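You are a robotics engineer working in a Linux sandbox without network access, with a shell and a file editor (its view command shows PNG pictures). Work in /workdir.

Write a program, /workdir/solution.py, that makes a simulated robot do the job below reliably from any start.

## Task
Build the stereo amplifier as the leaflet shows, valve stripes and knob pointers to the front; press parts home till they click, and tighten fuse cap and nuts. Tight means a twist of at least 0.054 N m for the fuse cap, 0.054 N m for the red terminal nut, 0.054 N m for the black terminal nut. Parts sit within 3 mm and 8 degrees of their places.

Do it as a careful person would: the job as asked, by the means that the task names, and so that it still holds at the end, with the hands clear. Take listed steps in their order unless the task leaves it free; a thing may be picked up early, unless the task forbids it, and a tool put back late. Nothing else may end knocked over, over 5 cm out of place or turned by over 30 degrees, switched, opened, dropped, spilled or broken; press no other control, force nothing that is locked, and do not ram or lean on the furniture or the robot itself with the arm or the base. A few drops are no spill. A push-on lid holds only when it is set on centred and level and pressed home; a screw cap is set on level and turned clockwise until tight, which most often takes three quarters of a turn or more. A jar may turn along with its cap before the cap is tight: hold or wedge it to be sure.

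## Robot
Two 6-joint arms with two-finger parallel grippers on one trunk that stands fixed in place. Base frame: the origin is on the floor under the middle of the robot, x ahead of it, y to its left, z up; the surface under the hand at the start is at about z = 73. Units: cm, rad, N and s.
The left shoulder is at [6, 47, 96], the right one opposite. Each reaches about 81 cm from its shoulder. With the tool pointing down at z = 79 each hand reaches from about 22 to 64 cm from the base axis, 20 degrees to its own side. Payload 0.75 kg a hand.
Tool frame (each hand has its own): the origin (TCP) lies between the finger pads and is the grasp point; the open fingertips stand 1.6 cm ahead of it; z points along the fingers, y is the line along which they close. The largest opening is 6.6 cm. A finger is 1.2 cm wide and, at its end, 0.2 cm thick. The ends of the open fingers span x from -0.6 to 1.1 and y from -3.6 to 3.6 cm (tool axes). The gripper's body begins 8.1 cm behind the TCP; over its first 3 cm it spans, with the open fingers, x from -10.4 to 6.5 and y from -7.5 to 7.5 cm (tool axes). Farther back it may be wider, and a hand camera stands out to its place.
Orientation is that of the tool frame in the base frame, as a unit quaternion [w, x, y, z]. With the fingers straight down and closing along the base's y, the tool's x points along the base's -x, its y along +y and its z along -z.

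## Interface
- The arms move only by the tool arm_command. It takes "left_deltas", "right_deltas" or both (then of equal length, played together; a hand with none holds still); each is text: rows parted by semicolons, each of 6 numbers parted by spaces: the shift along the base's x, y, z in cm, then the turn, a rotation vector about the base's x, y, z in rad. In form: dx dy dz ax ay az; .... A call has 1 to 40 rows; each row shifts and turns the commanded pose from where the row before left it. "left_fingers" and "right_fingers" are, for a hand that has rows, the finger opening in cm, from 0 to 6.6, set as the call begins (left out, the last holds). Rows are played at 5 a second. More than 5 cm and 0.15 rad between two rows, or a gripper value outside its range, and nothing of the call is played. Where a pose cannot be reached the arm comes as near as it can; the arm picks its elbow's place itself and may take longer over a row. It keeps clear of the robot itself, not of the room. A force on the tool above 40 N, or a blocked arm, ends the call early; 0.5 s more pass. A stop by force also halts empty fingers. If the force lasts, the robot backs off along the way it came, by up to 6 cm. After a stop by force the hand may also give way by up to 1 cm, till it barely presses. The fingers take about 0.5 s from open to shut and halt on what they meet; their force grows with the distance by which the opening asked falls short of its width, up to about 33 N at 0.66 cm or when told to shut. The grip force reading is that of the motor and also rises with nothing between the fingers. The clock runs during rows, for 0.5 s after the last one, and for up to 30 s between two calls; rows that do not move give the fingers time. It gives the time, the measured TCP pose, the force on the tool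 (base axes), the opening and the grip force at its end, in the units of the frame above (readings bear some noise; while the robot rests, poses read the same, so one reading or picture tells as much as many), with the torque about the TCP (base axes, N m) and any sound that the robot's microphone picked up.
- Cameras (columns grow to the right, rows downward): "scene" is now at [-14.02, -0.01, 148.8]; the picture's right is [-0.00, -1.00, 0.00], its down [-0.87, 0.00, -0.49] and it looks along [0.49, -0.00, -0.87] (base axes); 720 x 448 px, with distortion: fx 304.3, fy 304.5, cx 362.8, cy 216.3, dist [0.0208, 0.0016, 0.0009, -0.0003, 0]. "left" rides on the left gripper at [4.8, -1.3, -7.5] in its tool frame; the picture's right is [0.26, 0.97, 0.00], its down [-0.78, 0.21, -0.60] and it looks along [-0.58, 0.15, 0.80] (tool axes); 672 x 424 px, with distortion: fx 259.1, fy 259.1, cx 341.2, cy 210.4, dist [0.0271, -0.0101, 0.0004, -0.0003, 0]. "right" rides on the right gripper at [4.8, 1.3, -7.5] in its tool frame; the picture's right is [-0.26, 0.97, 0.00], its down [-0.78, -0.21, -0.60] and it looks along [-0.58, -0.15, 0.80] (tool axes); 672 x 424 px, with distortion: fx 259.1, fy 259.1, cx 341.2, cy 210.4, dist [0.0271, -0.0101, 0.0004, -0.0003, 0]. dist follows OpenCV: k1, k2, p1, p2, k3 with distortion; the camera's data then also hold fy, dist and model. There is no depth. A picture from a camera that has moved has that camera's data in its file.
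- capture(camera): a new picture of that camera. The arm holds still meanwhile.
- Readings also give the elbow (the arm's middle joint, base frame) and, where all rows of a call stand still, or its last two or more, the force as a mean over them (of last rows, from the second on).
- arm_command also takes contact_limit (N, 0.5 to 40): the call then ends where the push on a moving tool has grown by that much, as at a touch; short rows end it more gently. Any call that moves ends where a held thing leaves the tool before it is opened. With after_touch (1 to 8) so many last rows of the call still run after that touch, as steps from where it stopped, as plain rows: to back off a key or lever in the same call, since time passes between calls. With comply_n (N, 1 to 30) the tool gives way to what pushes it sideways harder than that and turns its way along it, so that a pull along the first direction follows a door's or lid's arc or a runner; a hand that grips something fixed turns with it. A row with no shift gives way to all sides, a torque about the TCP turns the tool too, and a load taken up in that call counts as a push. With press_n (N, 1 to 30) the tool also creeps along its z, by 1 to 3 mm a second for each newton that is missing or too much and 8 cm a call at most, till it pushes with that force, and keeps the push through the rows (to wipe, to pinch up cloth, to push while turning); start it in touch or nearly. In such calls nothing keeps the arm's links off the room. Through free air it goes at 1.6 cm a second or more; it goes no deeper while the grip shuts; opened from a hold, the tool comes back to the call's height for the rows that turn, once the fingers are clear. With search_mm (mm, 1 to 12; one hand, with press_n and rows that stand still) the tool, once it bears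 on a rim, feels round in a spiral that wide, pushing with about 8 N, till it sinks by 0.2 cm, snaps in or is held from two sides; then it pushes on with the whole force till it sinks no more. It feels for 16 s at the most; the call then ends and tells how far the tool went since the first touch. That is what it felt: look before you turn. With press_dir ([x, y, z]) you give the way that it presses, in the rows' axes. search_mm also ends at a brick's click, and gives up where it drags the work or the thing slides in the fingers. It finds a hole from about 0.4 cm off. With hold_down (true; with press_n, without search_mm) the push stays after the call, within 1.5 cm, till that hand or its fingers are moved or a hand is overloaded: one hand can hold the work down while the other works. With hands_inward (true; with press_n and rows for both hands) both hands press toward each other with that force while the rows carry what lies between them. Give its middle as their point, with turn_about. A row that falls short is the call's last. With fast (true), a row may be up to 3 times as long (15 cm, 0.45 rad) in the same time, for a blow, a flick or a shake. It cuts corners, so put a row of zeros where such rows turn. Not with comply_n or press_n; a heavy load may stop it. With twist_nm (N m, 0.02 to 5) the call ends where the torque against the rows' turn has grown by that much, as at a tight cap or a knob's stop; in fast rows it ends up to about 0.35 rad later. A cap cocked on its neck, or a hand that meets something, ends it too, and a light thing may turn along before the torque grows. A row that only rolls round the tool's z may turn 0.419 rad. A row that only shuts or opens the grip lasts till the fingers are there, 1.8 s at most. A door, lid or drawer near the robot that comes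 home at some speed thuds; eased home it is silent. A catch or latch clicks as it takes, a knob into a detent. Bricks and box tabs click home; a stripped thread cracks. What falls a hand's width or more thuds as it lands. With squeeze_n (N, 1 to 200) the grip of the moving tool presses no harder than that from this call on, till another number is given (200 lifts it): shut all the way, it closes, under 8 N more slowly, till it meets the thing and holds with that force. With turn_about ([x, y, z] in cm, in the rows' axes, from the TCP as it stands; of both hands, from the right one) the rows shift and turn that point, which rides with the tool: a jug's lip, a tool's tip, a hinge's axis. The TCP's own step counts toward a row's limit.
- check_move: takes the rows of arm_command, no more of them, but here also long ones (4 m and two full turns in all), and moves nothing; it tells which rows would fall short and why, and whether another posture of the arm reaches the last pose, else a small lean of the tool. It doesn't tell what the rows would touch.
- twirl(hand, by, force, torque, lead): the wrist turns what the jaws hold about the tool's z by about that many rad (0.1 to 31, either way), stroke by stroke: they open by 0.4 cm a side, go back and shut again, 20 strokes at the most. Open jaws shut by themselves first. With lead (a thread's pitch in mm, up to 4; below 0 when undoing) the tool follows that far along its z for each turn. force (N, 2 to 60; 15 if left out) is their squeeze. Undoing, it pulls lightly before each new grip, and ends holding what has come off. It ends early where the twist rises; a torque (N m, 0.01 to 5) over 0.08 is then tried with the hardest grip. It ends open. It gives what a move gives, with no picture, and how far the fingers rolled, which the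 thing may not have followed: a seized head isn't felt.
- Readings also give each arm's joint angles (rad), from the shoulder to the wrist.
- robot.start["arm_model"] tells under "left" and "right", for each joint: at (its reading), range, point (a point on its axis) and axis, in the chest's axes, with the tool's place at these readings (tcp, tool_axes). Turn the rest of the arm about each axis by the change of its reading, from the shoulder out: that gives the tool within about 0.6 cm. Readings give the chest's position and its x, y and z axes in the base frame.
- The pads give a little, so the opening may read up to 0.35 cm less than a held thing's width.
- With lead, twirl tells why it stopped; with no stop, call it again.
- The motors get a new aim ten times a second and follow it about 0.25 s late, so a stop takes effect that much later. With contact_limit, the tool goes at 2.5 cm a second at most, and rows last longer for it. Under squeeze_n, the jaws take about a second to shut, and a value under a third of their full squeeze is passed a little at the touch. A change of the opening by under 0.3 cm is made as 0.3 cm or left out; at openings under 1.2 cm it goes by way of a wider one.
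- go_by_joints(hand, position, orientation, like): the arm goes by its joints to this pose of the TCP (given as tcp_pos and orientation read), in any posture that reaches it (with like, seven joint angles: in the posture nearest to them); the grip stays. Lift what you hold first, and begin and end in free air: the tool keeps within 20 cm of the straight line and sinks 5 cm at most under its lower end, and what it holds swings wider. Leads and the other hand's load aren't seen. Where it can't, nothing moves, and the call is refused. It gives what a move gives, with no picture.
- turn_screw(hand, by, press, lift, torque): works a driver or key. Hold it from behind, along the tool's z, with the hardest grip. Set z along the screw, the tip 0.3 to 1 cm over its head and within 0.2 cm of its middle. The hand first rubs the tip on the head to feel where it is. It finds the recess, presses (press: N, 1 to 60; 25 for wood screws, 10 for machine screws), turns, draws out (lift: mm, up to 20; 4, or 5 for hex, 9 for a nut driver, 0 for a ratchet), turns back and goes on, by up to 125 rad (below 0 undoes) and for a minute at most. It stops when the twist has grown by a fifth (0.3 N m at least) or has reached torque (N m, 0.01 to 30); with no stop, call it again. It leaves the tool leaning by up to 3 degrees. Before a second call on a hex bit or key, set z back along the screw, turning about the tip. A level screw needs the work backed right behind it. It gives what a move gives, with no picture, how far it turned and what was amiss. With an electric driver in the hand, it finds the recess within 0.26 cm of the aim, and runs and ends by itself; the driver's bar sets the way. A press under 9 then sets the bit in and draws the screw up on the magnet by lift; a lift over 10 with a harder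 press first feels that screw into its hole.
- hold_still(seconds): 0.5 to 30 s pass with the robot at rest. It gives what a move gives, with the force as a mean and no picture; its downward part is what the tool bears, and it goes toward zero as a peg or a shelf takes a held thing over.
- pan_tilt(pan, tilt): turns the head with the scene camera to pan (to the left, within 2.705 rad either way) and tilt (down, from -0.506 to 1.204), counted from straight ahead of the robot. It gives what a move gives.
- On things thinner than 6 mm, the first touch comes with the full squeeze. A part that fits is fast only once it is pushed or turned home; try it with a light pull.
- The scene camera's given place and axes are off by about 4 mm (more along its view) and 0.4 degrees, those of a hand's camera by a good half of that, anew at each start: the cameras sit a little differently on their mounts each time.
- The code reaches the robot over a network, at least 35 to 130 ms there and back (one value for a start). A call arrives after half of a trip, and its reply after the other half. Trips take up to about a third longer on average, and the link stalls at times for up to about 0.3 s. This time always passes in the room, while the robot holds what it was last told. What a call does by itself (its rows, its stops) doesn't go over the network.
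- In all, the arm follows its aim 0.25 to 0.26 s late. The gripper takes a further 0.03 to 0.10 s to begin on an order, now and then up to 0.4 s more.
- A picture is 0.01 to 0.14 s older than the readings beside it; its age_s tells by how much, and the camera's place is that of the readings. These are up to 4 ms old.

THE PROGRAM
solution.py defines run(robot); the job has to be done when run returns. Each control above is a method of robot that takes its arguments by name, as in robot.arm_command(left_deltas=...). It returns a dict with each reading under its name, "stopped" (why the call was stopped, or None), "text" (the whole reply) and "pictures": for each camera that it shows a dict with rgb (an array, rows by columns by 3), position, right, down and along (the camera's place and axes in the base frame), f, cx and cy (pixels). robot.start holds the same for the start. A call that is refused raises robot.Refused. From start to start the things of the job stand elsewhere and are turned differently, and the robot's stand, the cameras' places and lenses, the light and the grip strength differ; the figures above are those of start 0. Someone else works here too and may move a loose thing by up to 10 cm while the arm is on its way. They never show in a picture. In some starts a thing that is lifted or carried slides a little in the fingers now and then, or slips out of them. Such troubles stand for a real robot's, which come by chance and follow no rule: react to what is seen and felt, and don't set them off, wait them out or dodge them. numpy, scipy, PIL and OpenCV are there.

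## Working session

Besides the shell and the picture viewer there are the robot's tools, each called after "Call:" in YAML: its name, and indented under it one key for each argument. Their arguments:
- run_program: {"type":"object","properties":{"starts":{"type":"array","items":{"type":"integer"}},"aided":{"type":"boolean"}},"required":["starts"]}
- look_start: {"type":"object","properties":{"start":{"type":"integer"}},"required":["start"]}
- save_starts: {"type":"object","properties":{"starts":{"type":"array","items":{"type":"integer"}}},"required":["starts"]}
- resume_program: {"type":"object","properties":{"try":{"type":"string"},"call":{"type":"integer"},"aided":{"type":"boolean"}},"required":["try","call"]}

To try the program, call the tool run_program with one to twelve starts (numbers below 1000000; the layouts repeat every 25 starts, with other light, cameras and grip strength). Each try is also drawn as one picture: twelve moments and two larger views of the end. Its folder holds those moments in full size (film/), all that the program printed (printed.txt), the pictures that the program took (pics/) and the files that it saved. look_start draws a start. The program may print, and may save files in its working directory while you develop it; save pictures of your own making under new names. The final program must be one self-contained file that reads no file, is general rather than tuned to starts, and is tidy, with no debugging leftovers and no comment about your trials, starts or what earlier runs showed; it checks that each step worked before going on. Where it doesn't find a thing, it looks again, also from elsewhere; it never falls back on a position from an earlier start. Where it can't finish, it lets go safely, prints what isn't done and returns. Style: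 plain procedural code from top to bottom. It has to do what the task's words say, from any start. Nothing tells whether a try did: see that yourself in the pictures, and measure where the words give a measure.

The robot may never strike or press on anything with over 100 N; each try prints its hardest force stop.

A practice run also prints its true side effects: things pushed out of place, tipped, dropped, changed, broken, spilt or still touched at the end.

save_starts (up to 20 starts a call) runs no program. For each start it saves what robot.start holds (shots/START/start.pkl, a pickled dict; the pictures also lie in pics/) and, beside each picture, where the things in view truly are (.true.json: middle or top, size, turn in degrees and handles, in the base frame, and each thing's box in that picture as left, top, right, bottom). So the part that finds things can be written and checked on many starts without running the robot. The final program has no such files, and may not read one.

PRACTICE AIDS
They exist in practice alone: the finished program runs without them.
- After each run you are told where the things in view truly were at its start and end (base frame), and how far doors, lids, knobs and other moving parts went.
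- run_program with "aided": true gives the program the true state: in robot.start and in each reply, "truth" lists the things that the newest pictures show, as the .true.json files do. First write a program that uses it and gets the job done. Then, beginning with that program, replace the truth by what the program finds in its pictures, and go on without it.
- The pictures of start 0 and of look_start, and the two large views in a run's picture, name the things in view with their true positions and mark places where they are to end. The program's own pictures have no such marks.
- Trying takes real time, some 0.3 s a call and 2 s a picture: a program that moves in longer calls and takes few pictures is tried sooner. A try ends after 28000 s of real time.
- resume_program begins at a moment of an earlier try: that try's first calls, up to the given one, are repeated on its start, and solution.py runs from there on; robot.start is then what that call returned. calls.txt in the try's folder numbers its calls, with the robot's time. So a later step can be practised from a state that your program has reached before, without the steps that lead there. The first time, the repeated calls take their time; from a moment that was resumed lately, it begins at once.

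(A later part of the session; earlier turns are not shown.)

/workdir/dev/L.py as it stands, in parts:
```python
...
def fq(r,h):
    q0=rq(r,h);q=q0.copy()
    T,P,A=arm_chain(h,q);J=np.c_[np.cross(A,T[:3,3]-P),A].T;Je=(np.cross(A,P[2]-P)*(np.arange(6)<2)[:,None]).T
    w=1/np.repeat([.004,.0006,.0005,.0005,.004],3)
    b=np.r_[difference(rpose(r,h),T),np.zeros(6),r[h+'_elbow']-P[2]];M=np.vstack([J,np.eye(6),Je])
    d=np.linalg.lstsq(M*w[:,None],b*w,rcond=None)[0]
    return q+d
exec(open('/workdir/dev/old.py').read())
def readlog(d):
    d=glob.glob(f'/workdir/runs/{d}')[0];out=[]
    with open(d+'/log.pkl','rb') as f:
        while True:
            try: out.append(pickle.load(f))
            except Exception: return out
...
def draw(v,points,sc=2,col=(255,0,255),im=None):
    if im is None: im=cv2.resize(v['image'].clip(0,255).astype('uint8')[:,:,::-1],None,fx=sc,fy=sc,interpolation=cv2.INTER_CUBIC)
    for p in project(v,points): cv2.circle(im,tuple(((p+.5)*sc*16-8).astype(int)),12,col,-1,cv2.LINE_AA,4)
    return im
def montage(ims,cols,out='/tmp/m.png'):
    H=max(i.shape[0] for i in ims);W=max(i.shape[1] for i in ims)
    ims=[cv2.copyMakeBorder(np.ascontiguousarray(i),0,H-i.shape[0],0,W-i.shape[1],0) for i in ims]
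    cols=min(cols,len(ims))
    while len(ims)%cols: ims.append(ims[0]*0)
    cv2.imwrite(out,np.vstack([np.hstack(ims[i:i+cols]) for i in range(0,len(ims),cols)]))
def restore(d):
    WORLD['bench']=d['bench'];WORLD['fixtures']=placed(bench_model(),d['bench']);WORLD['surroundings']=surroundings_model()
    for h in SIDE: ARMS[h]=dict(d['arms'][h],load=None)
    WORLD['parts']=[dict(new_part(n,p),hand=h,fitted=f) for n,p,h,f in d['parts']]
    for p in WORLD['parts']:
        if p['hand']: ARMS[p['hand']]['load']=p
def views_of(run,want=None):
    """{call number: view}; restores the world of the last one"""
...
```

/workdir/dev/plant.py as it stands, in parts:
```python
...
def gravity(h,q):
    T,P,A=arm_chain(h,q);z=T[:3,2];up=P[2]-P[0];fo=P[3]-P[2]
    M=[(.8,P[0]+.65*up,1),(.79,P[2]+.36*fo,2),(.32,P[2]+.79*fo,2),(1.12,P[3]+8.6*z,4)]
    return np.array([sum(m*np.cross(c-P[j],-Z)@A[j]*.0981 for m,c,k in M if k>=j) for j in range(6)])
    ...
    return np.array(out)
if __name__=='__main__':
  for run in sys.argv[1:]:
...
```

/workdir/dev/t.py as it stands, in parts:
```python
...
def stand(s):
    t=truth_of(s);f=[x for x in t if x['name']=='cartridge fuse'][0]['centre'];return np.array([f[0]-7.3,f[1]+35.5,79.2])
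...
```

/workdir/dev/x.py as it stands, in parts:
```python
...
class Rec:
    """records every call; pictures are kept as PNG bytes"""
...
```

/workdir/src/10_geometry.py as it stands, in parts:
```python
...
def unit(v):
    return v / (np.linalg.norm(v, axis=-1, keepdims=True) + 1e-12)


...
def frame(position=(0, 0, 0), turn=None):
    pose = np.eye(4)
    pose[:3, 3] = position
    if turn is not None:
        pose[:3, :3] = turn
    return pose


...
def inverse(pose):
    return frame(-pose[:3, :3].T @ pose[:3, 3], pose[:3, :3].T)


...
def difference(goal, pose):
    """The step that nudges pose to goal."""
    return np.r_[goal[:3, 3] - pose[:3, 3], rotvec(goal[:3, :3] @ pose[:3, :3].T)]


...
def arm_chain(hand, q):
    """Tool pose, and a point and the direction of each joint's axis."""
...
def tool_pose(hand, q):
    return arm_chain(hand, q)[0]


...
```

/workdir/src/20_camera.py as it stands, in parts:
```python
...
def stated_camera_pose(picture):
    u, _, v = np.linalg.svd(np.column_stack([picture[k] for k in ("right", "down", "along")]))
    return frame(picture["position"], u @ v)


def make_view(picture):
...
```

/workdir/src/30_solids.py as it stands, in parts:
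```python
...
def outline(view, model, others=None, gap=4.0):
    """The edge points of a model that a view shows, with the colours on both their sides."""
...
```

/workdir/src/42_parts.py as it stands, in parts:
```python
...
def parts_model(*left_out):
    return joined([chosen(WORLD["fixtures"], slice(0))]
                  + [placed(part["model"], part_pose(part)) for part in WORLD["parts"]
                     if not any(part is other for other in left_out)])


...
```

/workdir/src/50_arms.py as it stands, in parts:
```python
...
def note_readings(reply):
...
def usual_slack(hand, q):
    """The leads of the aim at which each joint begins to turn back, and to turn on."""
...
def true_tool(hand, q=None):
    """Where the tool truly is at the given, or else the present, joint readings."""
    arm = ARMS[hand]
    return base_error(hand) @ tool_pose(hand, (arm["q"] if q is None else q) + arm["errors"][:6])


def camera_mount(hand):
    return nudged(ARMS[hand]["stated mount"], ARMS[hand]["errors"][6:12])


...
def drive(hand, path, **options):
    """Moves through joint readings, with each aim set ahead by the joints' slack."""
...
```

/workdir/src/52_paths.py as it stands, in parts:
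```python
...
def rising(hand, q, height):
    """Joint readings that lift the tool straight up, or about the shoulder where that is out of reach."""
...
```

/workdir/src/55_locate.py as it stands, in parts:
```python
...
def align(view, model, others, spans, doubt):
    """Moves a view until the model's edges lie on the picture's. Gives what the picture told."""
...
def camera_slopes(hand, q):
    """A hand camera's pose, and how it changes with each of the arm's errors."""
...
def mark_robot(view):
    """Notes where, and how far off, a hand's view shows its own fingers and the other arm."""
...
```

View /tmp/m.png

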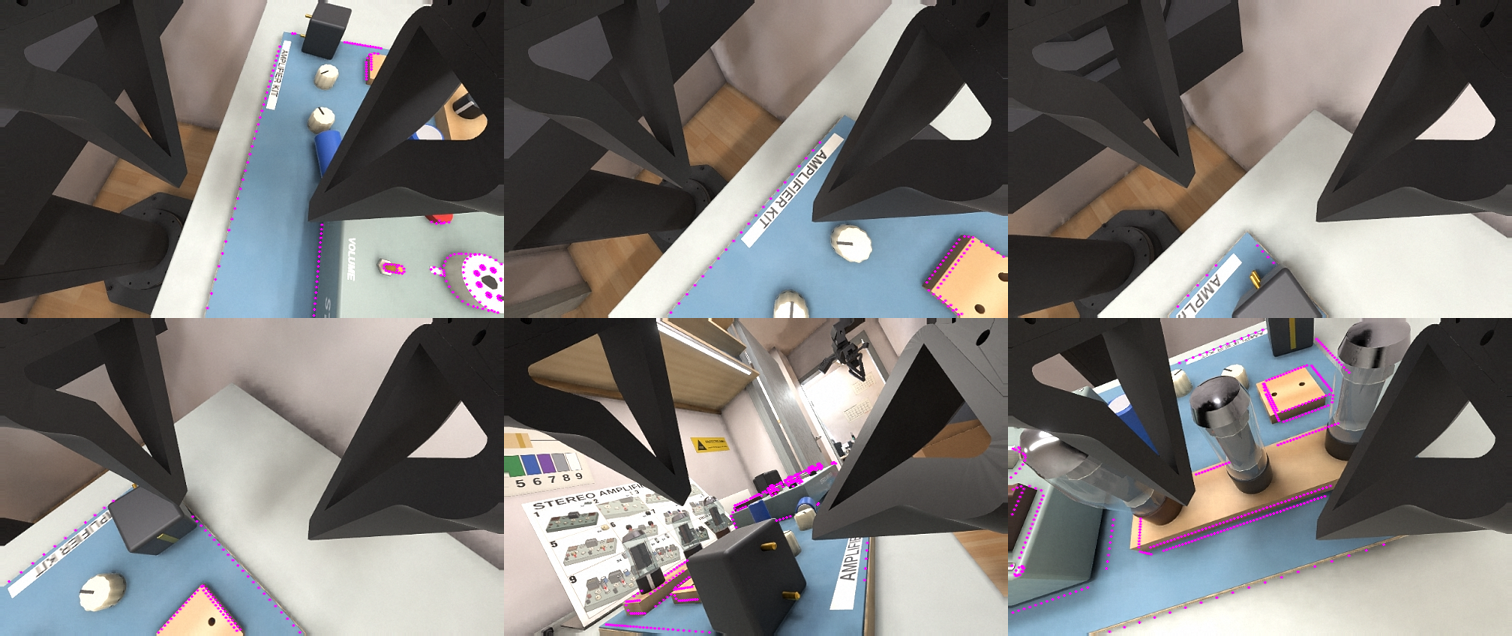

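```bash
cd /workdir && cat > dev/realign.py <<'E'
from x import *
def job(run):
    V=views_of(run);out=[]
    for n,v in V.items():
        restore(v['state']);P=parts_model();best=None;p0=v['pose']
        for spans,k in (((4,2.5,2.5),1),((14,9,6,4,2.5,2.5),2)):
            v['pose']=p0
            t=align(v,WORLD['fixtures'],P,spans,np.diag(np.repeat([.15*k,.008*k],3)**2))
            if best is None or t['match']>best['match']+.02: best=dict(t,final=v['pose'])
        out.append(dict(best,q=v['q'],hand=v['hand'],n=n,state=v['state'],old=v['match']))
    pickle.dump(out,open(f'/tmp/{run}.pkl','wb'))
if __name__=='__main__':
    from multiprocessing import Pool
    Pool(2).map(job,sys.argv[1:])
E
cd dev; time python3 realign.py 010_start{0,4,12,19}
cat > arm3.py <<'E'
from plant import *
def feats(h,q,which):
    cam,S=camera_slopes(h,q);T,P,A=arm_chain(h,q+ARMS[h]['errors'][:6]);eye=cam[:3,3];G=gravity(h,q);F=[];sp=[];nm=[]
    def add(n,f,s): F.append(f);sp.append(s);nm.append(n)
    for j in range(6):
        if 'flex' in which and j in (1,2,3,4): add(f'flex{j}',S[:,j]*G[j],[0,.002,.004,.03,.03][j])
        if 'back' in which and j in (3,4): add(f'back{j}',S[:,j]*np.tanh(G[j]/.03),.01)
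        if 'scale' in which: add(f'scale{j}',S[:,j]*q[j],.02)
        if 'ecc' in which: add(f'sin{j}',S[:,j]*np.sin(q[j]),.02);add(f'cos{j}',S[:,j]*np.cos(q[j]),.02)
    if 'len' in which or 'geo' in which:
        fr=[np.c_[unit(np.cross(A[1],Z)),A[1],Z],np.c_[unit(P[2]-P[0]),A[1],np.cross(unit(P[2]-P[0]),A[1])],np.c_[A[3],A[2],np.cross(A[3],A[2])],np.c_[A[3],A[4],np.cross(A[3],A[4])],np.c_[A[5],A[4],np.cross(A[5],A[4])]]
        for j,R in enumerate(fr):
            for k in range(3):
                if 'len' in which: add(f'len{j}{k}',np.r_[R[:,k],0,0,0],.5)
                if 'geo' in which: add(f'geo{j}{k}',np.r_[np.cross(R[:,k],eye-P[j+1]),R[:,k]],.03)
    if 'tool' in which:
        for k in range(6): add(f'tool{k}',S[:,6+k],[1,.1][k//3])
    return cam,np.column_stack([S]+F),np.r_[ERROR_SPREAD,sp],nm
def fit(h,D,which):
    rows=[];rhs=[]
    for t in D:
        cam,S,sp,nm=feats(h,t['q'],which);W=np.linalg.inv(np.linalg.inv(t['firmness']+1e-6*np.eye(6))+VIEW_DOUBT)
        w,U=np.linalg.eigh(W);Lw=(U*np.sqrt(w.clip(0))).T;rows.append(Lw@S);rhs.append(Lw@difference(t['final'],cam))
    rows=np.array(rows);rhs=np.array(rhs);w=np.ones(len(D))
    for i in range(5):
        M=(rows*w[:,None,None]).reshape(-1,len(sp));C=np.linalg.inv(M.T@M+np.diag(sp**-2.))
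        x=C@(M.T@(rhs*w[:,None]).ravel()-np.r_[ARMS[h]['errors'],0*sp[18:]]/sp**2);r=np.linalg.norm(rows@x-rhs,axis=1);w=1/np.sqrt(1+(r/4)**2)
    return r,x,np.sqrt(C.diagonal()),nm
def load(s,h):
    D=pickle.load(open(f'/tmp/010_start{s}.pkl','rb'));restore(D[-1]['state']);return [t for t in D if t['hand']==h and t['match']>.5]
if __name__=='__main__':
  for s in (0,4,12,19):
    for h in SIDE:
        D=load(s,h);print(s,h,len(D),ARMS[h]['errors'][[3,4,5,12,13,14]],end=' ')
        for w in ('','flex','back','scale','ecc','len','geo','tool','flex back ecc len geo'):
            r=fit(h,D,w)[0];print(w[:5],'%.1f/%.1f'%(np.median(r),r.max()),end=' ')
        print()
E
python3 arm3.py
```

```text
0 left 35 [-0.023 -0.027 -0.061 -1.337  0.541 -0.078]  1.4/8.0 flex 1.4/7.9 back 1.5/8.0 scale 1.3/8.0 ecc 1.3/7.9 len 1.3/7.7 geo 1.4/7.8 tool 1.4/8.1 flex  1.1/7.4 
0 right 43 [ 0.015 -0.016 -0.011 -0.575  0.665 -0.119]  1.6/5.3 flex 1.6/5.1 back 1.5/5.3 scale 1.5/5.0 ecc 1.5/4.8 len 1.5/5.1 geo 1.5/5.1 tool 1.6/5.3 flex  1.4/4.8 
4 left 41 [-0.026 -0.042  0.023 -0.394 -0.72  -0.005]  1.4/10.4 flex 1.4/10.3 back 1.4/9.9 scale 1.5/10.2 ecc 1.3/10.0 len 1.4/9.2 geo 1.4/10.3 tool 1.4/10.4 flex  1.3/8.1 
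4 right 45 [ 0.021  0.021  0.028  0.294 -0.608  0.005]  2.0/6.6 flex 1.8/6.6 back 1.9/6.6 scale 1.7/6.6 ecc 1.4/6.4 len 1.7/6.9 geo 1.9/6.6 tool 2.0/6.6 flex  1.3/6.5 
12 left 39 [-0.107 -0.064 -0.024 -2.065 -1.023 -0.107]  2.7/20.9 flex 2.3/20.5 back 2.5/20.2 scale 2.2/21.5 ecc 2.3/21.6 len 2.2/22.2 geo 2.0/20.5 tool 2.7/20.9 flex  1.8/21.0 
12 right 45 [-0.017  0.005 -0.018 -0.381 -0.359 -0.045]  1.5/9.7 flex 1.5/9.7 back 1.5/9.8 scale 1.4/10.0 ecc 1.4/9.9 len 1.3/10.1 geo 1.5/9.6 tool 1.5/9.8 flex  1.2/10.0 
19 left 37 [-0.065  0.025  0.015  0.235 -1.038 -0.064]  1.7/7.4 flex 1.6/7.1 back 1.7/7.5 scale 1.5/7.0 ecc 1.5/6.9 len 1.4/7.1 geo 1.4/7.3 tool 1.7/7.4 flex  1.3/6.3 
19 right 46 [-0.066 -0.031 -0.016 -1.217 -0.359 -0.09 ]  1.7/6.6 flex 1.5/6.5 back 1.7/6.6 scale 1.7/6.6 ecc 1.5/6.5 len 1.5/6.9 geo 1.5/6.7 tool 1.7/6.6 flex  1.3/6.4 
real	0m39.656s
user	1m12.532s
sys	0m2.069s
```

```bash
cd /workdir/dev; cat > /tmp/k.py <<'E'
import sys; sys.path.insert(0,'/workdir/dev')
from arm3 import *
for s,h in ((12,'left'),(4,'left'),(12,'right'),(0,'left')):
    D=load(s,h);r,x,sd,nm=fit(h,D,'');log={e[0]:e for e in readlog(f'010_start{s}') if e[3]}
    print(s,h)
    for t,a in zip(D,r):
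        if a>4.5:
            cam,S,_,_=feats(h,t['q'],'');d=difference(t['final'],cam)-S@x;n=t['n']
            print(n,'%.1f %.2f %.2f'%(a,t['match'],t['old']),(d*np.repeat([10,1e3],3)).round(1),t['q'].round(2),((fq(log[n][3],h)-fq(log[n-1][3],h))*1e3).round(0),log[n][3][h+'_force'])
E
python3 /tmp/k.py
```

```text
12 leftTraceback (most recent call last):
  File "/tmp/k.py", line 9, in <module>
    print(n,'%.1f %.2f %.2f'%(a,t['match'],t['old']),(d*np.repeat([10,1e3],3)).round(1),t['q'].round(2),((fq(log[n][3],h)-fq(log[n-1][3],h))*1e3).round(0),log[n][3][h+'_force'])
                                                                                                          ~~^^^^^^^^^^^^^
  File "/workdir/dev/L.py", line 19, in fq
    q0=rq(r,h);q=q0.copy()
  File "/workdir/dev/L.py", line 7, in rq
    def rq(r,h): return np.delete(r[h+'_joint angles'],2)
                                  ~^^^^^^^^^^^^^^^^^^^
KeyError: 'left_joint angles'
```

```bash
cd /workdir/dev; sed -i "s/,((fq(log\[n\].*$/,log[n-1][3][h+'_force'],len(log[n-1][2][h+'_deltas'].split(';')))/" /tmp/k.py; python3 /tmp/k.py; python3 - <<'E'
from L import *
log=readlog('010_start12');last=None;out=[]
M={h:inverse(tool_pose(h,fq(log[0][3],h)))@stated_camera_pose(log[0][3]['pictures'][h]) for h in SIDE}
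for e in log:
    if e[1]=='arm_command': last=e
    if e[1]=='capture' and e[2]['camera']!='scene':
        h=e[2]['camera'];d=difference(stated_camera_pose(e[3]['pictures'][h]),tool_pose(h,fq(last[3],h))@M[h]);out.append((np.linalg.norm(d[:3]).round(3),np.linalg.norm(d[3:]).round(4),e[0]));k=e
print(np.array(sorted(out)[-5:]),np.median(out,0));print(k[3].keys(),k[3]['text'],{a:b for a,b in k[3]['pictures'][h].items() if a!='rgb'})
E
```

```text
12 left
6 4.5 0.79 0.79 [-0.2 -0.9 -0.2  0.6 -4.3 -1.4] [0.68 0.45 1.39 0.07 0.9  0.56] [-7.5, 6.6, -0.2] 12
16 7.4 0.74 0.73 [ 1.3 -0.1 -0.3 -4.8  0.8  2.9] [ 0.95  0.95  0.88 -0.54  1.38 -2.47] [0.5, -0.9, 2.0] 1
72 6.5 0.67 0.28 [ 0.  -1.6  0.5 -5.3 -1.  -0.2] [-0.48  0.42  2.64  2.07  1.1   2.49] [-3.3, -1.9, 5.3] 22
81 6.3 0.73 0.58 [-1.2  0.5 -1.3 -2.7  2.  -3.7] [0.02 1.05 0.72 0.37 1.38 2.65] [4.2, 1.0, 2.7] 36
86 5.3 0.66 0.51 [ 0.9  1.   1.4  4.9 -2.6 -4.5] [ 0.02  0.82  1.49  0.76  1.46 -2.11] [-8.4, -0.5, 3.5] 5
99 20.9 0.63 0.14 [ 2.9  7.5 -0.3  2.2  0.4  3.9] [0.15 1.12 0.57 0.35 1.41 2.8 ] [4.5, -0.6, 1.4] 36
116 4.7 0.72 0.60 [-1.   0.3  0.4  0.8  0.  -5.3] [0.19 1.04 0.72 0.43 1.47 1.78] [0.9, -1.3, 1.4] 11
4 left
36 10.4 0.64 0.22 [ 4.1  2.  -3.2 -0.6 -2.1 -1.7] [ 0.48 -0.04  2.31  0.25  0.77  1.88] [5.8, -4.0, -1.2] 7
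72 4.6 0.69 0.56 [-1.3  0.5 -1.3 -0.4  0.4  1.1] [ 0.42  0.81  1.48 -0.56  1.58 -2.84] [-6.8, 3.3, 3.2] 20
12 right
188 9.7 0.59 0.53 [ 2.  -3.5  0.5  1.1  8.7  3.8] [ 0.56  0.73  1.82 -1.64  0.87  2.28] [-5.1, -3.8, 3.1] 31
0 left
69 8.0 0.52 0.27 [ 3.6  1.3  0.5 -4.8  1.9 -2.2] [ 0.6   0.47  2.68 -1.62  1.11  2.3 ] [-2.7, 1.1, 3.5] 40
[[  0.065   0.001  32.   ]
 [  0.065   0.002   8.   ]
 [  0.069   0.006 147.   ]
 [  0.084   0.002  81.   ]
 [  0.092   0.002 174.   ]] [  0.035   0.003 111.   ]
dict_keys(['stopped', 'text', 'taken', 'truth', 'pictures']) taken {'position': array([ 49.61, -42.24,  79.82]), 'right': array([ 0.344,  0.85 , -0.399]), 'down': array([0.085, 0.395, 0.915]), 'along': array([ 0.935, -0.348,  0.063]), 'f': 259.1, 'cx': 341.2, 'cy': 210.4, 'fy': 259.1, 'dist': array([ 0.027, -0.01 ,  0.   , -0.   ,  0.   ]), 'model': 'radial', 'age_s': 0.028}
```

```bash
cd /workdir/dev; cat > /tmp/k.py <<'E'
import sys; sys.path.insert(0,'/workdir/dev')
from arm3 import *
ims=[]
for s,h,n in ((12,'left',99),(4,'left',36),(0,'left',69)):
    D=load(s,h);t=[t for t in D if t['n']==n][0];E=ARMS[h]['errors'];log={e[0]:e for e in readlog(f'010_start{s}') if e[3]}
    v=views_of(f'010_start{s}',[n])[n];r=log[n-1][3]
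    print(rq(r,h),fq(r,h),v['q'],log[n][3]['pictures'][h]['age_s'],r['t'],log[n+1][3]['t'],len(log[n+1][2][h+'_deltas'].split(';')))
    print(log[n-1][2][h+'_deltas'].split(';')[-6:-2]);print(ARMS[h]['errors']-E)
    ARMS[h]['errors']=E
    v['pose']=camera_slopes(h,v['q'])[0];im=draw(v,outline(v,WORLD['fixtures'],parts_model())['point'],1)
    v['pose']=t['final'];ims.append(draw(v,outline(v,WORLD['fixtures'],parts_model())['point'],1,(0,255,0),im))
montage(ims,2)
E
python3 /tmp/k.py
```

```text
[0.147 1.119 0.572 0.349 1.412 2.796] [0.146 1.117 0.575 0.35  1.411 2.795] [0.146 1.117 0.575 0.35  1.411 2.796] 0.047 267.8 273.8 25
[' 0.30148 -0.06947 0.12232 -0.00689 -0.03411 0.00589', ' -0.10753 0.00980 -2.31171 0.00270 0.02173 0.00333', ' -0.20538 0.03085 -2.31158 0.00308 0.02168 0.00340', ' 0.04522 -0.00686 -1.99814 -0.00022 0.00037 0.00566']
[-0.001  0.001 -0.001  0.     0.    -0.001 -0.011 -0.003  0.002 -0.     0.     0.    -0.039 -0.032 -0.008 -0.    -0.     0.   ]
[ 0.48  -0.042  2.314  0.25   0.773  1.885] [ 0.479 -0.041  2.313  0.249  0.775  1.884] [ 0.479 -0.041  2.313  0.249  0.775  1.885] 0.018 89.6 91.5 6
[' -0.01980 3.75913 0.19474 0.00106 0.00012 0.10664', ' -0.47287 3.67662 0.01217 0.00097 0.00001 0.10649', ' -0.90346 3.53545 -0.17538 0.00090 -0.00012 0.10632', ' -1.30383 3.33991 -0.36648 0.00084 -0.00026 0.10615']
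[-0.    -0.004  0.     0.     0.001 -0.001 -0.011  0.003 -0.001 -0.     0.    -0.    -0.001 -0.008 -0.092  0.002  0.002  0.   ]
[ 0.595  0.466  2.683 -1.62   1.112  2.302] [ 0.597  0.468  2.682 -1.62   1.114  2.304] [ 0.597  0.468  2.683 -1.62   1.114  2.302] 0.037 159.3 162.8 14
[' 0.01891 0.01415 -1.92244 0.00151 -0.00243 -0.00148', ' -0.64014 0.43677 -1.43420 0.03952 0.05807 0.00046', ' 0.47339 -0.17755 -1.67955 0.00323 -0.01922 -0.00098', ' -0.80449 0.54872 -1.36210 0.03853 0.05658 0.00045']
[-0.    -0.001  0.    -0.    -0.    -0.001 -0.006 -0.014 -0.007 -0.001  0.     0.    -0.001 -0.027 -0.012  0.001  0.     0.   ]
```

View /tmp/m.png

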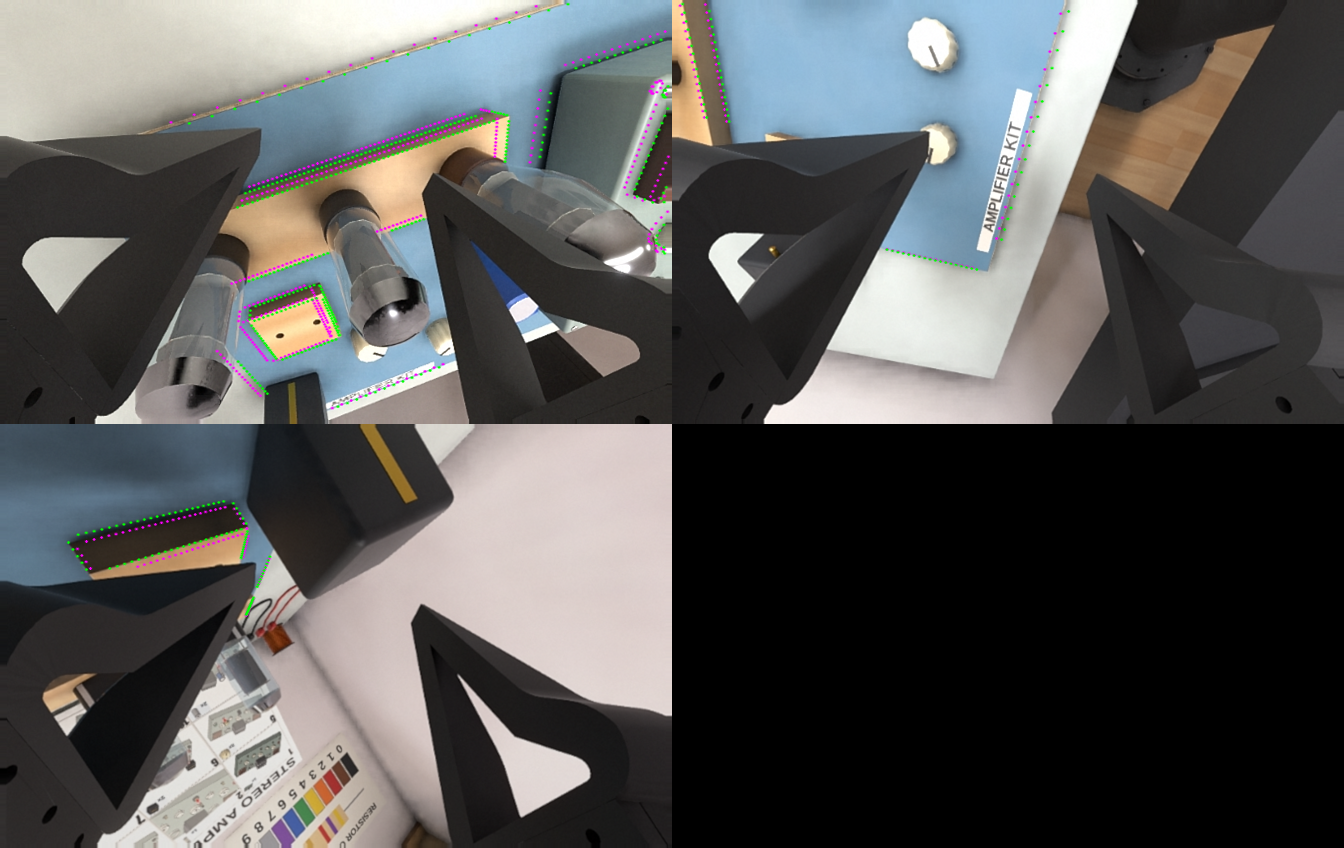

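```bash
cd /workdir/dev; cat > /tmp/k.py <<'E'
import sys; sys.path.insert(0,'/workdir/dev')
from arm3 import *
from t import stand
for s,h in ((12,'left'),(4,'left'),(0,'left'),(19,'right')):
    D=load(s,h);r,x,sd,nm=fit(h,D,'');ARMS[h]['errors']=ARMS[h]['errors']+x;B=frame(stand(s))@inverse(WORLD['bench']);o=[]
    for t,a in zip(D,r):
        T=tool_pose(h,t['q'])[:3,3];m=(B@true_tool(h,t['q']))[:3,3]-T;e=(B@t['final']@inverse(camera_mount(h)))[:3,3]-T
        o.append((np.linalg.norm(m),t['n'],a,m,e,T))
    print(s,h,'median',np.median([a[0] for a in o]).round(2))
    for k,(nm,n,a,m,e,T) in enumerate(sorted(o,key=lambda a:-a[0])):
        if k<4 or a>5: print(n,'%.1f'%a,'%.2f %.2f'%(nm,np.linalg.norm(e)),m.round(2),e.round(2),T.round(0))
E
python3 /tmp/k.py
```

```text
12 left median 2.43
118 2.0 4.49 4.42 [-2.6  -3.58 -0.79] [-2.51 -3.56 -0.77] [54. 26. 81.]
106 2.5 4.42 4.38 [-2.61 -3.4  -1.05] [-2.56 -3.4  -1.04] [43. 29. 80.]
97 1.3 4.31 4.32 [-1.65 -3.96 -0.39] [-1.68 -3.96 -0.4 ] [60. 35. 84.]
79 1.7 4.25 4.21 [-1.6  -3.87 -0.71] [-1.63 -3.82 -0.72] [62. 42. 84.]
72 6.5 4.10 4.17 [-2.8  -2.67 -1.33] [-2.8  -2.83 -1.24] [39. 47. 83.]
16 7.4 2.43 2.44 [-0.39 -2.23  0.89] [-0.28 -2.28  0.84] [47.  7. 84.]
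86 5.3 2.38 2.27 [-1.51 -0.1  -1.84] [-1.45  0.02 -1.75] [46. 33. 80.]
99 20.9 0.88 0.65 [-0.21 -0.61 -0.59] [ 0.08  0.14 -0.63] [65. 32. 81.]
81 6.3 0.84 0.97 [-0.26 -0.45 -0.66] [-0.4  -0.4  -0.78] [65. 39. 81.]
4 left median 0.88
11 1.3 1.99 1.98 [-1.55 -1.14 -0.54] [-1.53 -1.13 -0.57] [40. 11. 83.]
130 0.9 1.88 1.88 [-1.37 -1.24 -0.39] [-1.36 -1.24 -0.37] [36.  6. 77.]
96 1.8 1.87 1.84 [-1.29 -1.07 -0.82] [-1.3  -1.02 -0.8 ] [55. 29. 82.]
81 1.5 1.81 1.78 [-1.25 -0.99 -0.85] [-1.28 -0.94 -0.81] [55. 37. 82.]
36 10.4 0.31 0.56 [-0.05 -0.3  -0.08] [ 0.38 -0.1  -0.4 ] [31. 30. 87.]
0 left median 0.81
10 1.3 1.51 1.51 [-1.17 -0.93 -0.22] [-1.16 -0.94 -0.24] [30. 19. 85.]
121 0.8 1.35 1.35 [-0.93 -0.88 -0.43] [-0.92 -0.9  -0.43] [36. 36. 79.]
92 1.3 1.32 1.27 [-0.84 -0.84 -0.57] [-0.83 -0.78 -0.56] [45. 39. 82.]
16 1.2 1.30 1.33 [-0.69 -1.11 -0.06] [-0.7  -1.13 -0.08] [32. 19. 85.]
69 8.0 1.12 0.95 [-0.38 -0.84 -0.62] [-0.01 -0.73 -0.61] [32. 51. 81.]
19 right median 1.57
146 1.2 2.77 2.76 [-1.41  2.36 -0.38] [-1.41  2.34 -0.37] [ 49. -25.  79.]
25 2.0 2.69 2.74 [-1.64  2.13  0.08] [-1.69  2.16  0.04] [ 40. -12.  83.]
155 1.2 2.66 2.66 [-1.45  2.21 -0.32] [-1.49  2.18 -0.34] [ 57. -25.  82.]
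129 0.8 2.58 2.57 [-1.44  2.11  0.38] [-1.44  2.1   0.36] [37. -5. 78.]
208 5.4 0.56 0.41 [ 0.34  0.42 -0.14] [ 0.35  0.21 -0.1 ] [ 41. -35.  79.]
196 6.6 0.46 0.38 [0.33 0.33 0.02] [0.32 0.19 0.03] [ 49. -38.  78.]
180 6.4 0.36 0.31 [ 0.11  0.25 -0.24] [-0.11 -0.02 -0.29] [ 48. -31.  78.]
```

```bash
cd /workdir/dev; cat > /tmp/k.py <<'E'
import sys; sys.path.insert(0,'/workdir/dev')
from arm3 import *
from t import stand
im=np.full((800,1400,3),255,np.uint8);k=0
for s in (0,4,12,19):
  for h in SIDE:
    D=load(s,h);r,x,sd,nm=fit(h,D,'');ARMS[h]['errors']=ARMS[h]['errors']+x;B=frame(stand(s))@inverse(WORLD['bench']);o=[]
    x0,y0=700*(k%2)+20,200*(k//2)+110;k+=1;cv2.putText(im,f'{s} {h}',(x0,y0-85),0,.5,(0,0,0))
    for d in (-2,0,2): cv2.line(im,(x0,y0+d*15),(x0+660,y0+d*15),(200,200,200))
    for i,t in enumerate(D):
        cam=camera_slopes(h,t['q'])[0];W=np.linalg.inv(np.linalg.inv(t['firmness']+1e-6*np.eye(6))+np.diag(np.repeat([.01,.0008],3)**2))
        d=np.linalg.solve(W[:3,:3]+np.eye(3)*10,(W@difference(t['final'],cam))[:3])*10
        m=(B@true_tool(h,t['q']))[:3,3]-tool_pose(h,t['q'])[:3,3];o.append(np.r_[d,np.linalg.norm(m)-6])
    o=np.array(o)
    for j,c in enumerate(((0,0,255),(0,160,0),(255,0,0),(0,0,0))): cv2.polylines(im,[np.c_[x0+14*np.arange(len(o)),y0-15*o[:,j]].astype(np.int32)],False,c,1,cv2.LINE_AA)
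cv2.imwrite('/tmp/m.png',im)
E
python3 /tmp/k.py
```

```text
(no output)
```

View /tmp/m.png

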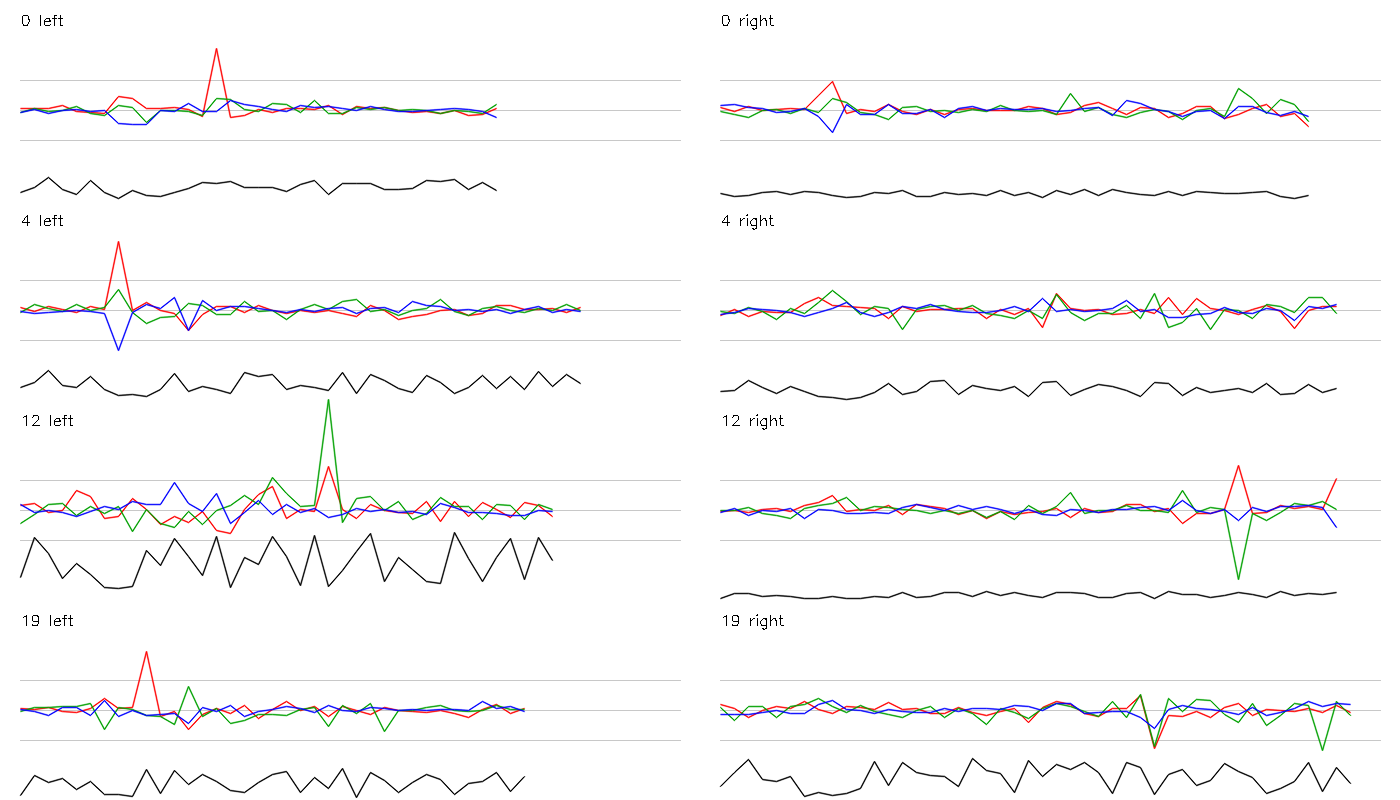

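```bash
cd /workdir; cat > solution.py <<'E'
import sys; sys.path.insert(0,'/workdir/dev')
from e import *
def run(robot):
    sys.stdout=open('/tmp/out.txt','w',1)
    R=Rec(robot);h='left'
    D=pickle.load(open('/tmp/010_start12.pkl','rb'));restore(D[-1]['state']);WORLD.update(robot=R,clicks=0)
    r=R.hold_still(seconds=.5) if 'left_joint angles' not in robot.start else robot.start
    note_readings(r);a=ARMS[h];a['slack']=usual_slack(h,a['q']);a['aim']=a['q']+a['slack'].mean(0)+[0,.02,0,0,0,0];a['heading']=np.zeros(6)
    def see(tag):
        v=make_view(R.capture(camera=h)['pictures'][h]);g=camera_slopes(h,a['q'])[0];v.update(pose=g,hand=h);mark_robot(v)
        t=align(v,WORLD['fixtures'],parts_model(),(14,9,6,4,2.5,2.5),np.diag(np.repeat([.5,.004],3)**2))
        print(tag,a['q'].round(3),'%.2f'%t['match'],(difference(v['pose'],g)*np.repeat([10,1e3],3)).round(1))
    see('now');see('again');note_readings(R.hold_still(seconds=3));see('3s');q=a['q'].copy()
    for j,d in ((1,-.05),(3,-.3),(3,.3),(4,-.3),(4,.3),(5,-.5),(0,.1),(0,-.1)):
        g=q.copy();g[1]-=.05;g[j]+=d*(j!=1);drive(h,[g],rest=2);see(f'j{j} {d}')
E
```

```text
(no output)
```

Call:
resume_program:
  try: "010_start12"
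  call: 98

```text
start 12: the program ran to its end; ended at 289 s after 20 calls; force stops 0; side effects: none; picture: runs/011_start12/film.png
truly, at the start (base frame, cm): cartridge fuse middle [60.7, -35.5, 75.6], turned -90.0 degrees; output valve middle [60.7, 39.0, 78.9], turned -115.0 degrees; rectifier valve middle [60.7, 24.0, 79.4], turned -70.0 degrees; output valve middle [60.7, 31.5, 78.9], turned -55.0 degrees; small driver valve middle [60.7, -23.0, 77.3], turned -75.0 degrees; valve shield middle [39.3, -4.3, 75.4], turned -94.0 degrees; smoothing capacitor middle [44.0, 20.1, 75.5], turned 16.0 degrees; output transformer middle [40.8, 41.4, 76.6], turned 38.0 degrees; pointer knob middle [42.7, 33.5, 75.0], turned -50.0 degrees; small driver valve middle [60.7, -29.5, 77.3], turned -120.0 degrees; valve shield middle [56.3, -33.3, 75.4], turned 22.0 degrees; smoothing capacitor middle [51.7, 22.5, 76.9], turned -90.0 degrees; output transformer middle [58.9, -47.6, 76.0], turned -101.0 degrees; pointer knob middle [42.7, 25.5, 75.0], turned -145.0 degrees; red terminal nut middle [39.8, -29.9, 74.8], turned 159.0 degrees; black terminal nut middle [35.7, -42.2, 74.8], turned 112.0 degrees
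truly, at the end (base frame, cm): cartridge fuse middle [60.7, -35.5, 75.6], turned -90.0 degrees; output valve middle [60.7, 39.0, 78.9], turned -115.0 degrees; rectifier valve middle [55.0, 21.4, 76.3], turned -54.0 degrees; output valve middle [60.7, 31.5, 78.9], turned -55.0 degrees; small driver valve middle [60.7, -23.0, 77.3], turned -75.0 degrees; valve shield middle [39.3, -4.7, 75.4], turned -91.0 degrees; smoothing capacitor middle [44.3, 20.2, 75.5], turned 16.0 degrees; output transformer middle [40.8, 41.4, 76.6], turned 39.0 degrees; pointer knob middle [46.6, 32.7, 75.0], turned -52.0 degrees; small driver valve middle [60.7, -29.5, 77.3], turned -120.0 degrees; valve shield middle [56.3, -33.3, 75.4], turned 22.0 degrees; smoothing capacitor middle [51.6, 22.7, 76.9], turned -89.0 degrees; output transformer middle [58.9, -47.6, 76.0], turned -101.0 degrees; pointer knob middle [42.7, 25.5, 75.0], turned -145.0 degrees; red terminal nut middle [39.8, -29.9, 74.8], turned 159.0 degrees; black terminal nut middle [35.7, -42.2, 74.8], turned 112.0 degrees
```

```bash
cat /tmp/out.txt; sed -n 96,101p /workdir/runs/010_start12/calls.txt | cut -c1-100; ls /workdir/runs | tail -3
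```

```text
now [0.147 1.118 0.573 0.351 1.413 2.796] 0.63 [ 3.1  7.5 -0.4  2.6  0.5  4.2]
again [0.147 1.118 0.573 0.351 1.413 2.796] 0.64 [ 3.1  7.6 -0.5  2.3  0.9  4.5]
3s [0.147 1.118 0.573 0.351 1.412 2.796] 0.64 [ 3.1  7.5 -0.4  2.3  0.8  4.4]
j1 -0.05 [0.15  1.079 0.566 0.351 1.418 2.793] 0.67 [ 3.6  9.4 -0.2  0.8  2.   7.6]
j3 -0.3 [0.144 1.072 0.584 0.051 1.406 2.794] 0.67 [2.6 5.4 0.2 0.8 0.7 3.5]
j3 0.3 [0.151 1.06  0.577 0.65  1.412 2.789] 0.69 [ 3.1  8.  -0.4  3.1  2.6  5.4]
j4 -0.3 [0.148 1.076 0.563 0.352 1.119 2.793] 0.66 [ 3.6  8.4 -0.4  4.   2.1  5.5]
j4 0.3 [0.144 1.066 0.599 0.35  1.697 2.789] 0.54 [2.1 5.1 0.1 2.1 1.  0.6]
j5 -0.5 [0.151 1.065 0.581 0.346 1.404 2.293] 0.47 [ 4.1  4.4  5.3 -0.6 -0.7  4.9]
j0 0.1 [0.25  1.065 0.576 0.356 1.408 2.786] 0.65 [ 1.9  4.3 -0.3  2.9 -0.1 -0.2]
j0 -0.1 [0.048 1.072 0.576 0.35  1.407 2.793] 0.70 [ 3.   9.3 -0.5  1.3  1.9  8.8]
96 259.6 s arm_command
97 259.7 s capture
98 267.8 s arm_command
99 267.9 s capture
100 273.8 s arm_command
101 273.9 s capture
010_start19
010_start4
011_start12
```

```bash
cd /workdir; python3 - <<'E'
s=open('solution.py').read();s=s[:s.index("    see('now')")]+'''    drive(h,rising(h,a['q'],12)[1:],rest=2);see('up')
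    for q in ([.15,.92,.6,.35,1.41,2.8],[.15,.92,.6,.35,1.7,0],[.65,.9,.6,0,1.6,2.8],[.65,.55,1.3,0,1.0,2.8]):
        q=np.array(q);print()
        for j,d,pace in ((0,.1,1),(0,-.1,1),(0,.04,.1),(0,-.04,.1),(3,.2,1),(3,-.2,1)):
            g=q.copy();g[j]+=d;drive(h,[g],rest=1);drive(h,[q],rest=2,pace=pace);see(f'from j{j} {d:5} {pace:3}')
''';open('solution.py','w').write(s)
E
```

```text
(no output)
```

Call:
resume_program:
  try: "010_start12"
  call: 98

```text
start 12: the program ran to its end; ended at 356 s after 74 calls; force stops 0; side effects: none; picture: runs/012_start12/film.png
truly, at the start (base frame, cm): cartridge fuse middle [60.7, -35.5, 75.6], turned -90.0 degrees; output valve middle [60.7, 39.0, 78.9], turned -115.0 degrees; rectifier valve middle [60.7, 24.0, 79.4], turned -70.0 degrees; output valve middle [60.7, 31.5, 78.9], turned -55.0 degrees; small driver valve middle [60.7, -23.0, 77.3], turned -75.0 degrees; valve shield middle [39.3, -4.3, 75.4], turned -94.0 degrees; smoothing capacitor middle [44.0, 20.1, 75.5], turned 16.0 degrees; output transformer middle [40.8, 41.4, 76.6], turned 38.0 degrees; pointer knob middle [42.7, 33.5, 75.0], turned -50.0 degrees; small driver valve middle [60.7, -29.5, 77.3], turned -120.0 degrees; valve shield middle [56.3, -33.3, 75.4], turned 22.0 degrees; smoothing capacitor middle [51.7, 22.5, 76.9], turned -90.0 degrees; output transformer middle [58.9, -47.6, 76.0], turned -101.0 degrees; pointer knob middle [42.7, 25.5, 75.0], turned -145.0 degrees; red terminal nut middle [39.8, -29.9, 74.8], turned 159.0 degrees; black terminal nut middle [35.7, -42.2, 74.8], turned 112.0 degrees
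truly, at the end (base frame, cm): cartridge fuse middle [60.7, -35.5, 75.6], turned -90.0 degrees; output valve middle [60.7, 39.0, 78.9], turned -115.0 degrees; rectifier valve middle [60.7, 24.0, 79.4], turned -70.0 degrees; output valve middle [60.7, 31.5, 78.9], turned -55.0 degrees; small driver valve middle [60.7, -23.0, 77.3], turned -75.0 degrees; valve shield middle [39.3, -4.7, 75.4], turned -91.0 degrees; smoothing capacitor middle [44.3, 20.2, 75.5], turned 16.0 degrees; output transformer middle [40.8, 41.4, 76.6], turned 38.0 degrees; pointer knob middle [46.6, 32.7, 75.0], turned -52.0 degrees; small driver valve middle [60.7, -29.5, 77.3], turned -120.0 degrees; valve shield middle [56.3, -33.3, 75.4], turned 22.0 degrees; smoothing capacitor middle [51.7, 22.5, 76.9], turned -90.0 degrees; output transformer middle [58.9, -47.6, 76.0], turned -101.0 degrees; pointer knob middle [42.7, 25.5, 75.0], turned -145.0 degrees; red terminal nut middle [39.8, -29.9, 74.8], turned 159.0 degrees; black terminal nut middle [35.7, -42.2, 74.8], turned 112.0 degrees
```

```bash
cat /tmp/out.txt
```

```text
up [0.146 0.983 0.451 0.347 1.568 2.829] 0.37 [ 7.8 11.8  1.8  9.2 -1.6 12.6]

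from j0   0.1   1 [0.151 0.915 0.624 0.355 1.399 2.791] 0.65 [ 1.   2.8 -0.4  5.1 -0.1 -1.4]
from j0  -0.1   1 [0.15  0.921 0.608 0.353 1.407 2.793] 0.66 [ 1.2  3.2 -0.8  3.4  0.5 -0.4]
from j0  0.04 0.1 [0.15  0.921 0.611 0.352 1.409 2.793] 0.66 [ 1.5  4.1 -1.   2.8  0.5  0.7]
from j0 -0.04 0.1 [0.157 0.92  0.615 0.35  1.404 2.796] 0.66 [ 1.5  4.5 -0.9  1.4  1.7  1.6]
from j3   0.2   1 [0.149 0.921 0.62  0.354 1.402 2.787] 0.64 [ 1.4  3.6 -1.   1.3  2.   0.8]
from j3  -0.2   1 [0.147 0.921 0.627 0.352 1.394 2.793] 0.65 [ 0.7  2.  -0.5  2.4 -0.1 -2.1]

from j0   0.1   1 [ 0.153  0.922  0.655  0.346  1.658 -0.01 ] 0.59 [-1.1  0.9 -0.6  1.6 -1.4 -5. ]
from j0  -0.1   1 [ 0.152  0.892  0.673  0.349  1.652 -0.014] 0.60 [-1.1  0.4 -0.7  2.7 -2.2 -6.1]
from j0  0.04 0.1 [ 0.155  0.898  0.65   0.348  1.666 -0.012] 0.61 [-0.7  2.5 -1.   2.4 -1.8 -3.3]
from j0 -0.04 0.1 [ 0.156  0.898  0.654  0.347  1.664 -0.01 ] 0.60 [-0.7  2.2 -0.9  1.8 -1.7 -3.4]
from j3   0.2   1 [ 0.151  0.899  0.659  0.347  1.66  -0.014] 0.59 [-1.   1.1 -0.8  3.4 -2.6 -5.3]
from j3  -0.2   1 [ 0.152  0.9    0.659  0.346  1.657 -0.009] 0.60 [-1.1  1.4 -0.6  3.  -2.  -5.1]

from j0   0.1   1 [0.653 0.911 0.59  0.002 1.604 2.801] 0.78 [ 0.2 -0.5 -0.4  0.9 -1.4 -2.4]
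from j0  -0.1   1 [ 0.655  0.889  0.614 -0.     1.591  2.8  ] 0.78 [ 0.1 -0.6 -0.3  1.2 -1.9 -3.2]
from j0  0.04 0.1 [ 0.656  0.9    0.607 -0.002  1.591  2.796] 0.78 [ 0.4 -0.4 -0.4 -0.9 -1.  -1.9]
from j0 -0.04 0.1 [0.655 0.9   0.608 0.002 1.597 2.801] 0.78 [ 0.5 -0.4 -0.3 -0.8 -1.3 -1.5]
from j3   0.2   1 [0.652 0.9   0.608 0.007 1.593 2.796] 0.78 [ 0.2 -0.4 -0.6 -0.9 -1.2 -2.2]
from j3  -0.2   1 [ 0.65   0.906  0.611 -0.001  1.601  2.803] 0.78 [ 0.  -1.  -0.   0.2 -2.5 -3.9]

from j0   0.1   1 [0.652 0.56  1.302 0.004 1.001 2.796] 0.80 [-0.1 -0.9  0.1 -1.2 -3.1 -2.1]
from j0  -0.1   1 [ 0.655  0.554  1.311 -0.004  0.991  2.805] 0.79 [ 0.2 -0.5 -0.  -1.3  0.  -0.5]
from j0  0.04 0.1 [0.653 0.554 1.299 0.001 0.998 2.794] 0.80 [ 0.2 -0.5  0.1 -2.6 -0.9  0.4]
from j0 -0.04 0.1 [ 0.654  0.555  1.309 -0.003  0.994  2.805] 0.78 [ 0.  -0.6  0.4 -2.2 -1.5 -1.1]
from j3   0.2   1 [ 0.653  0.555  1.303 -0.001  0.997  2.798] 0.80 [ 0.2 -0.6  0.3 -2.6 -2.  -1. ]
from j3  -0.2   1 [ 0.653  0.555  1.3   -0.001  1.     2.8  ] 0.80 [ 0.1 -0.5  0.3 -2.1 -1.8 -1.3]
```

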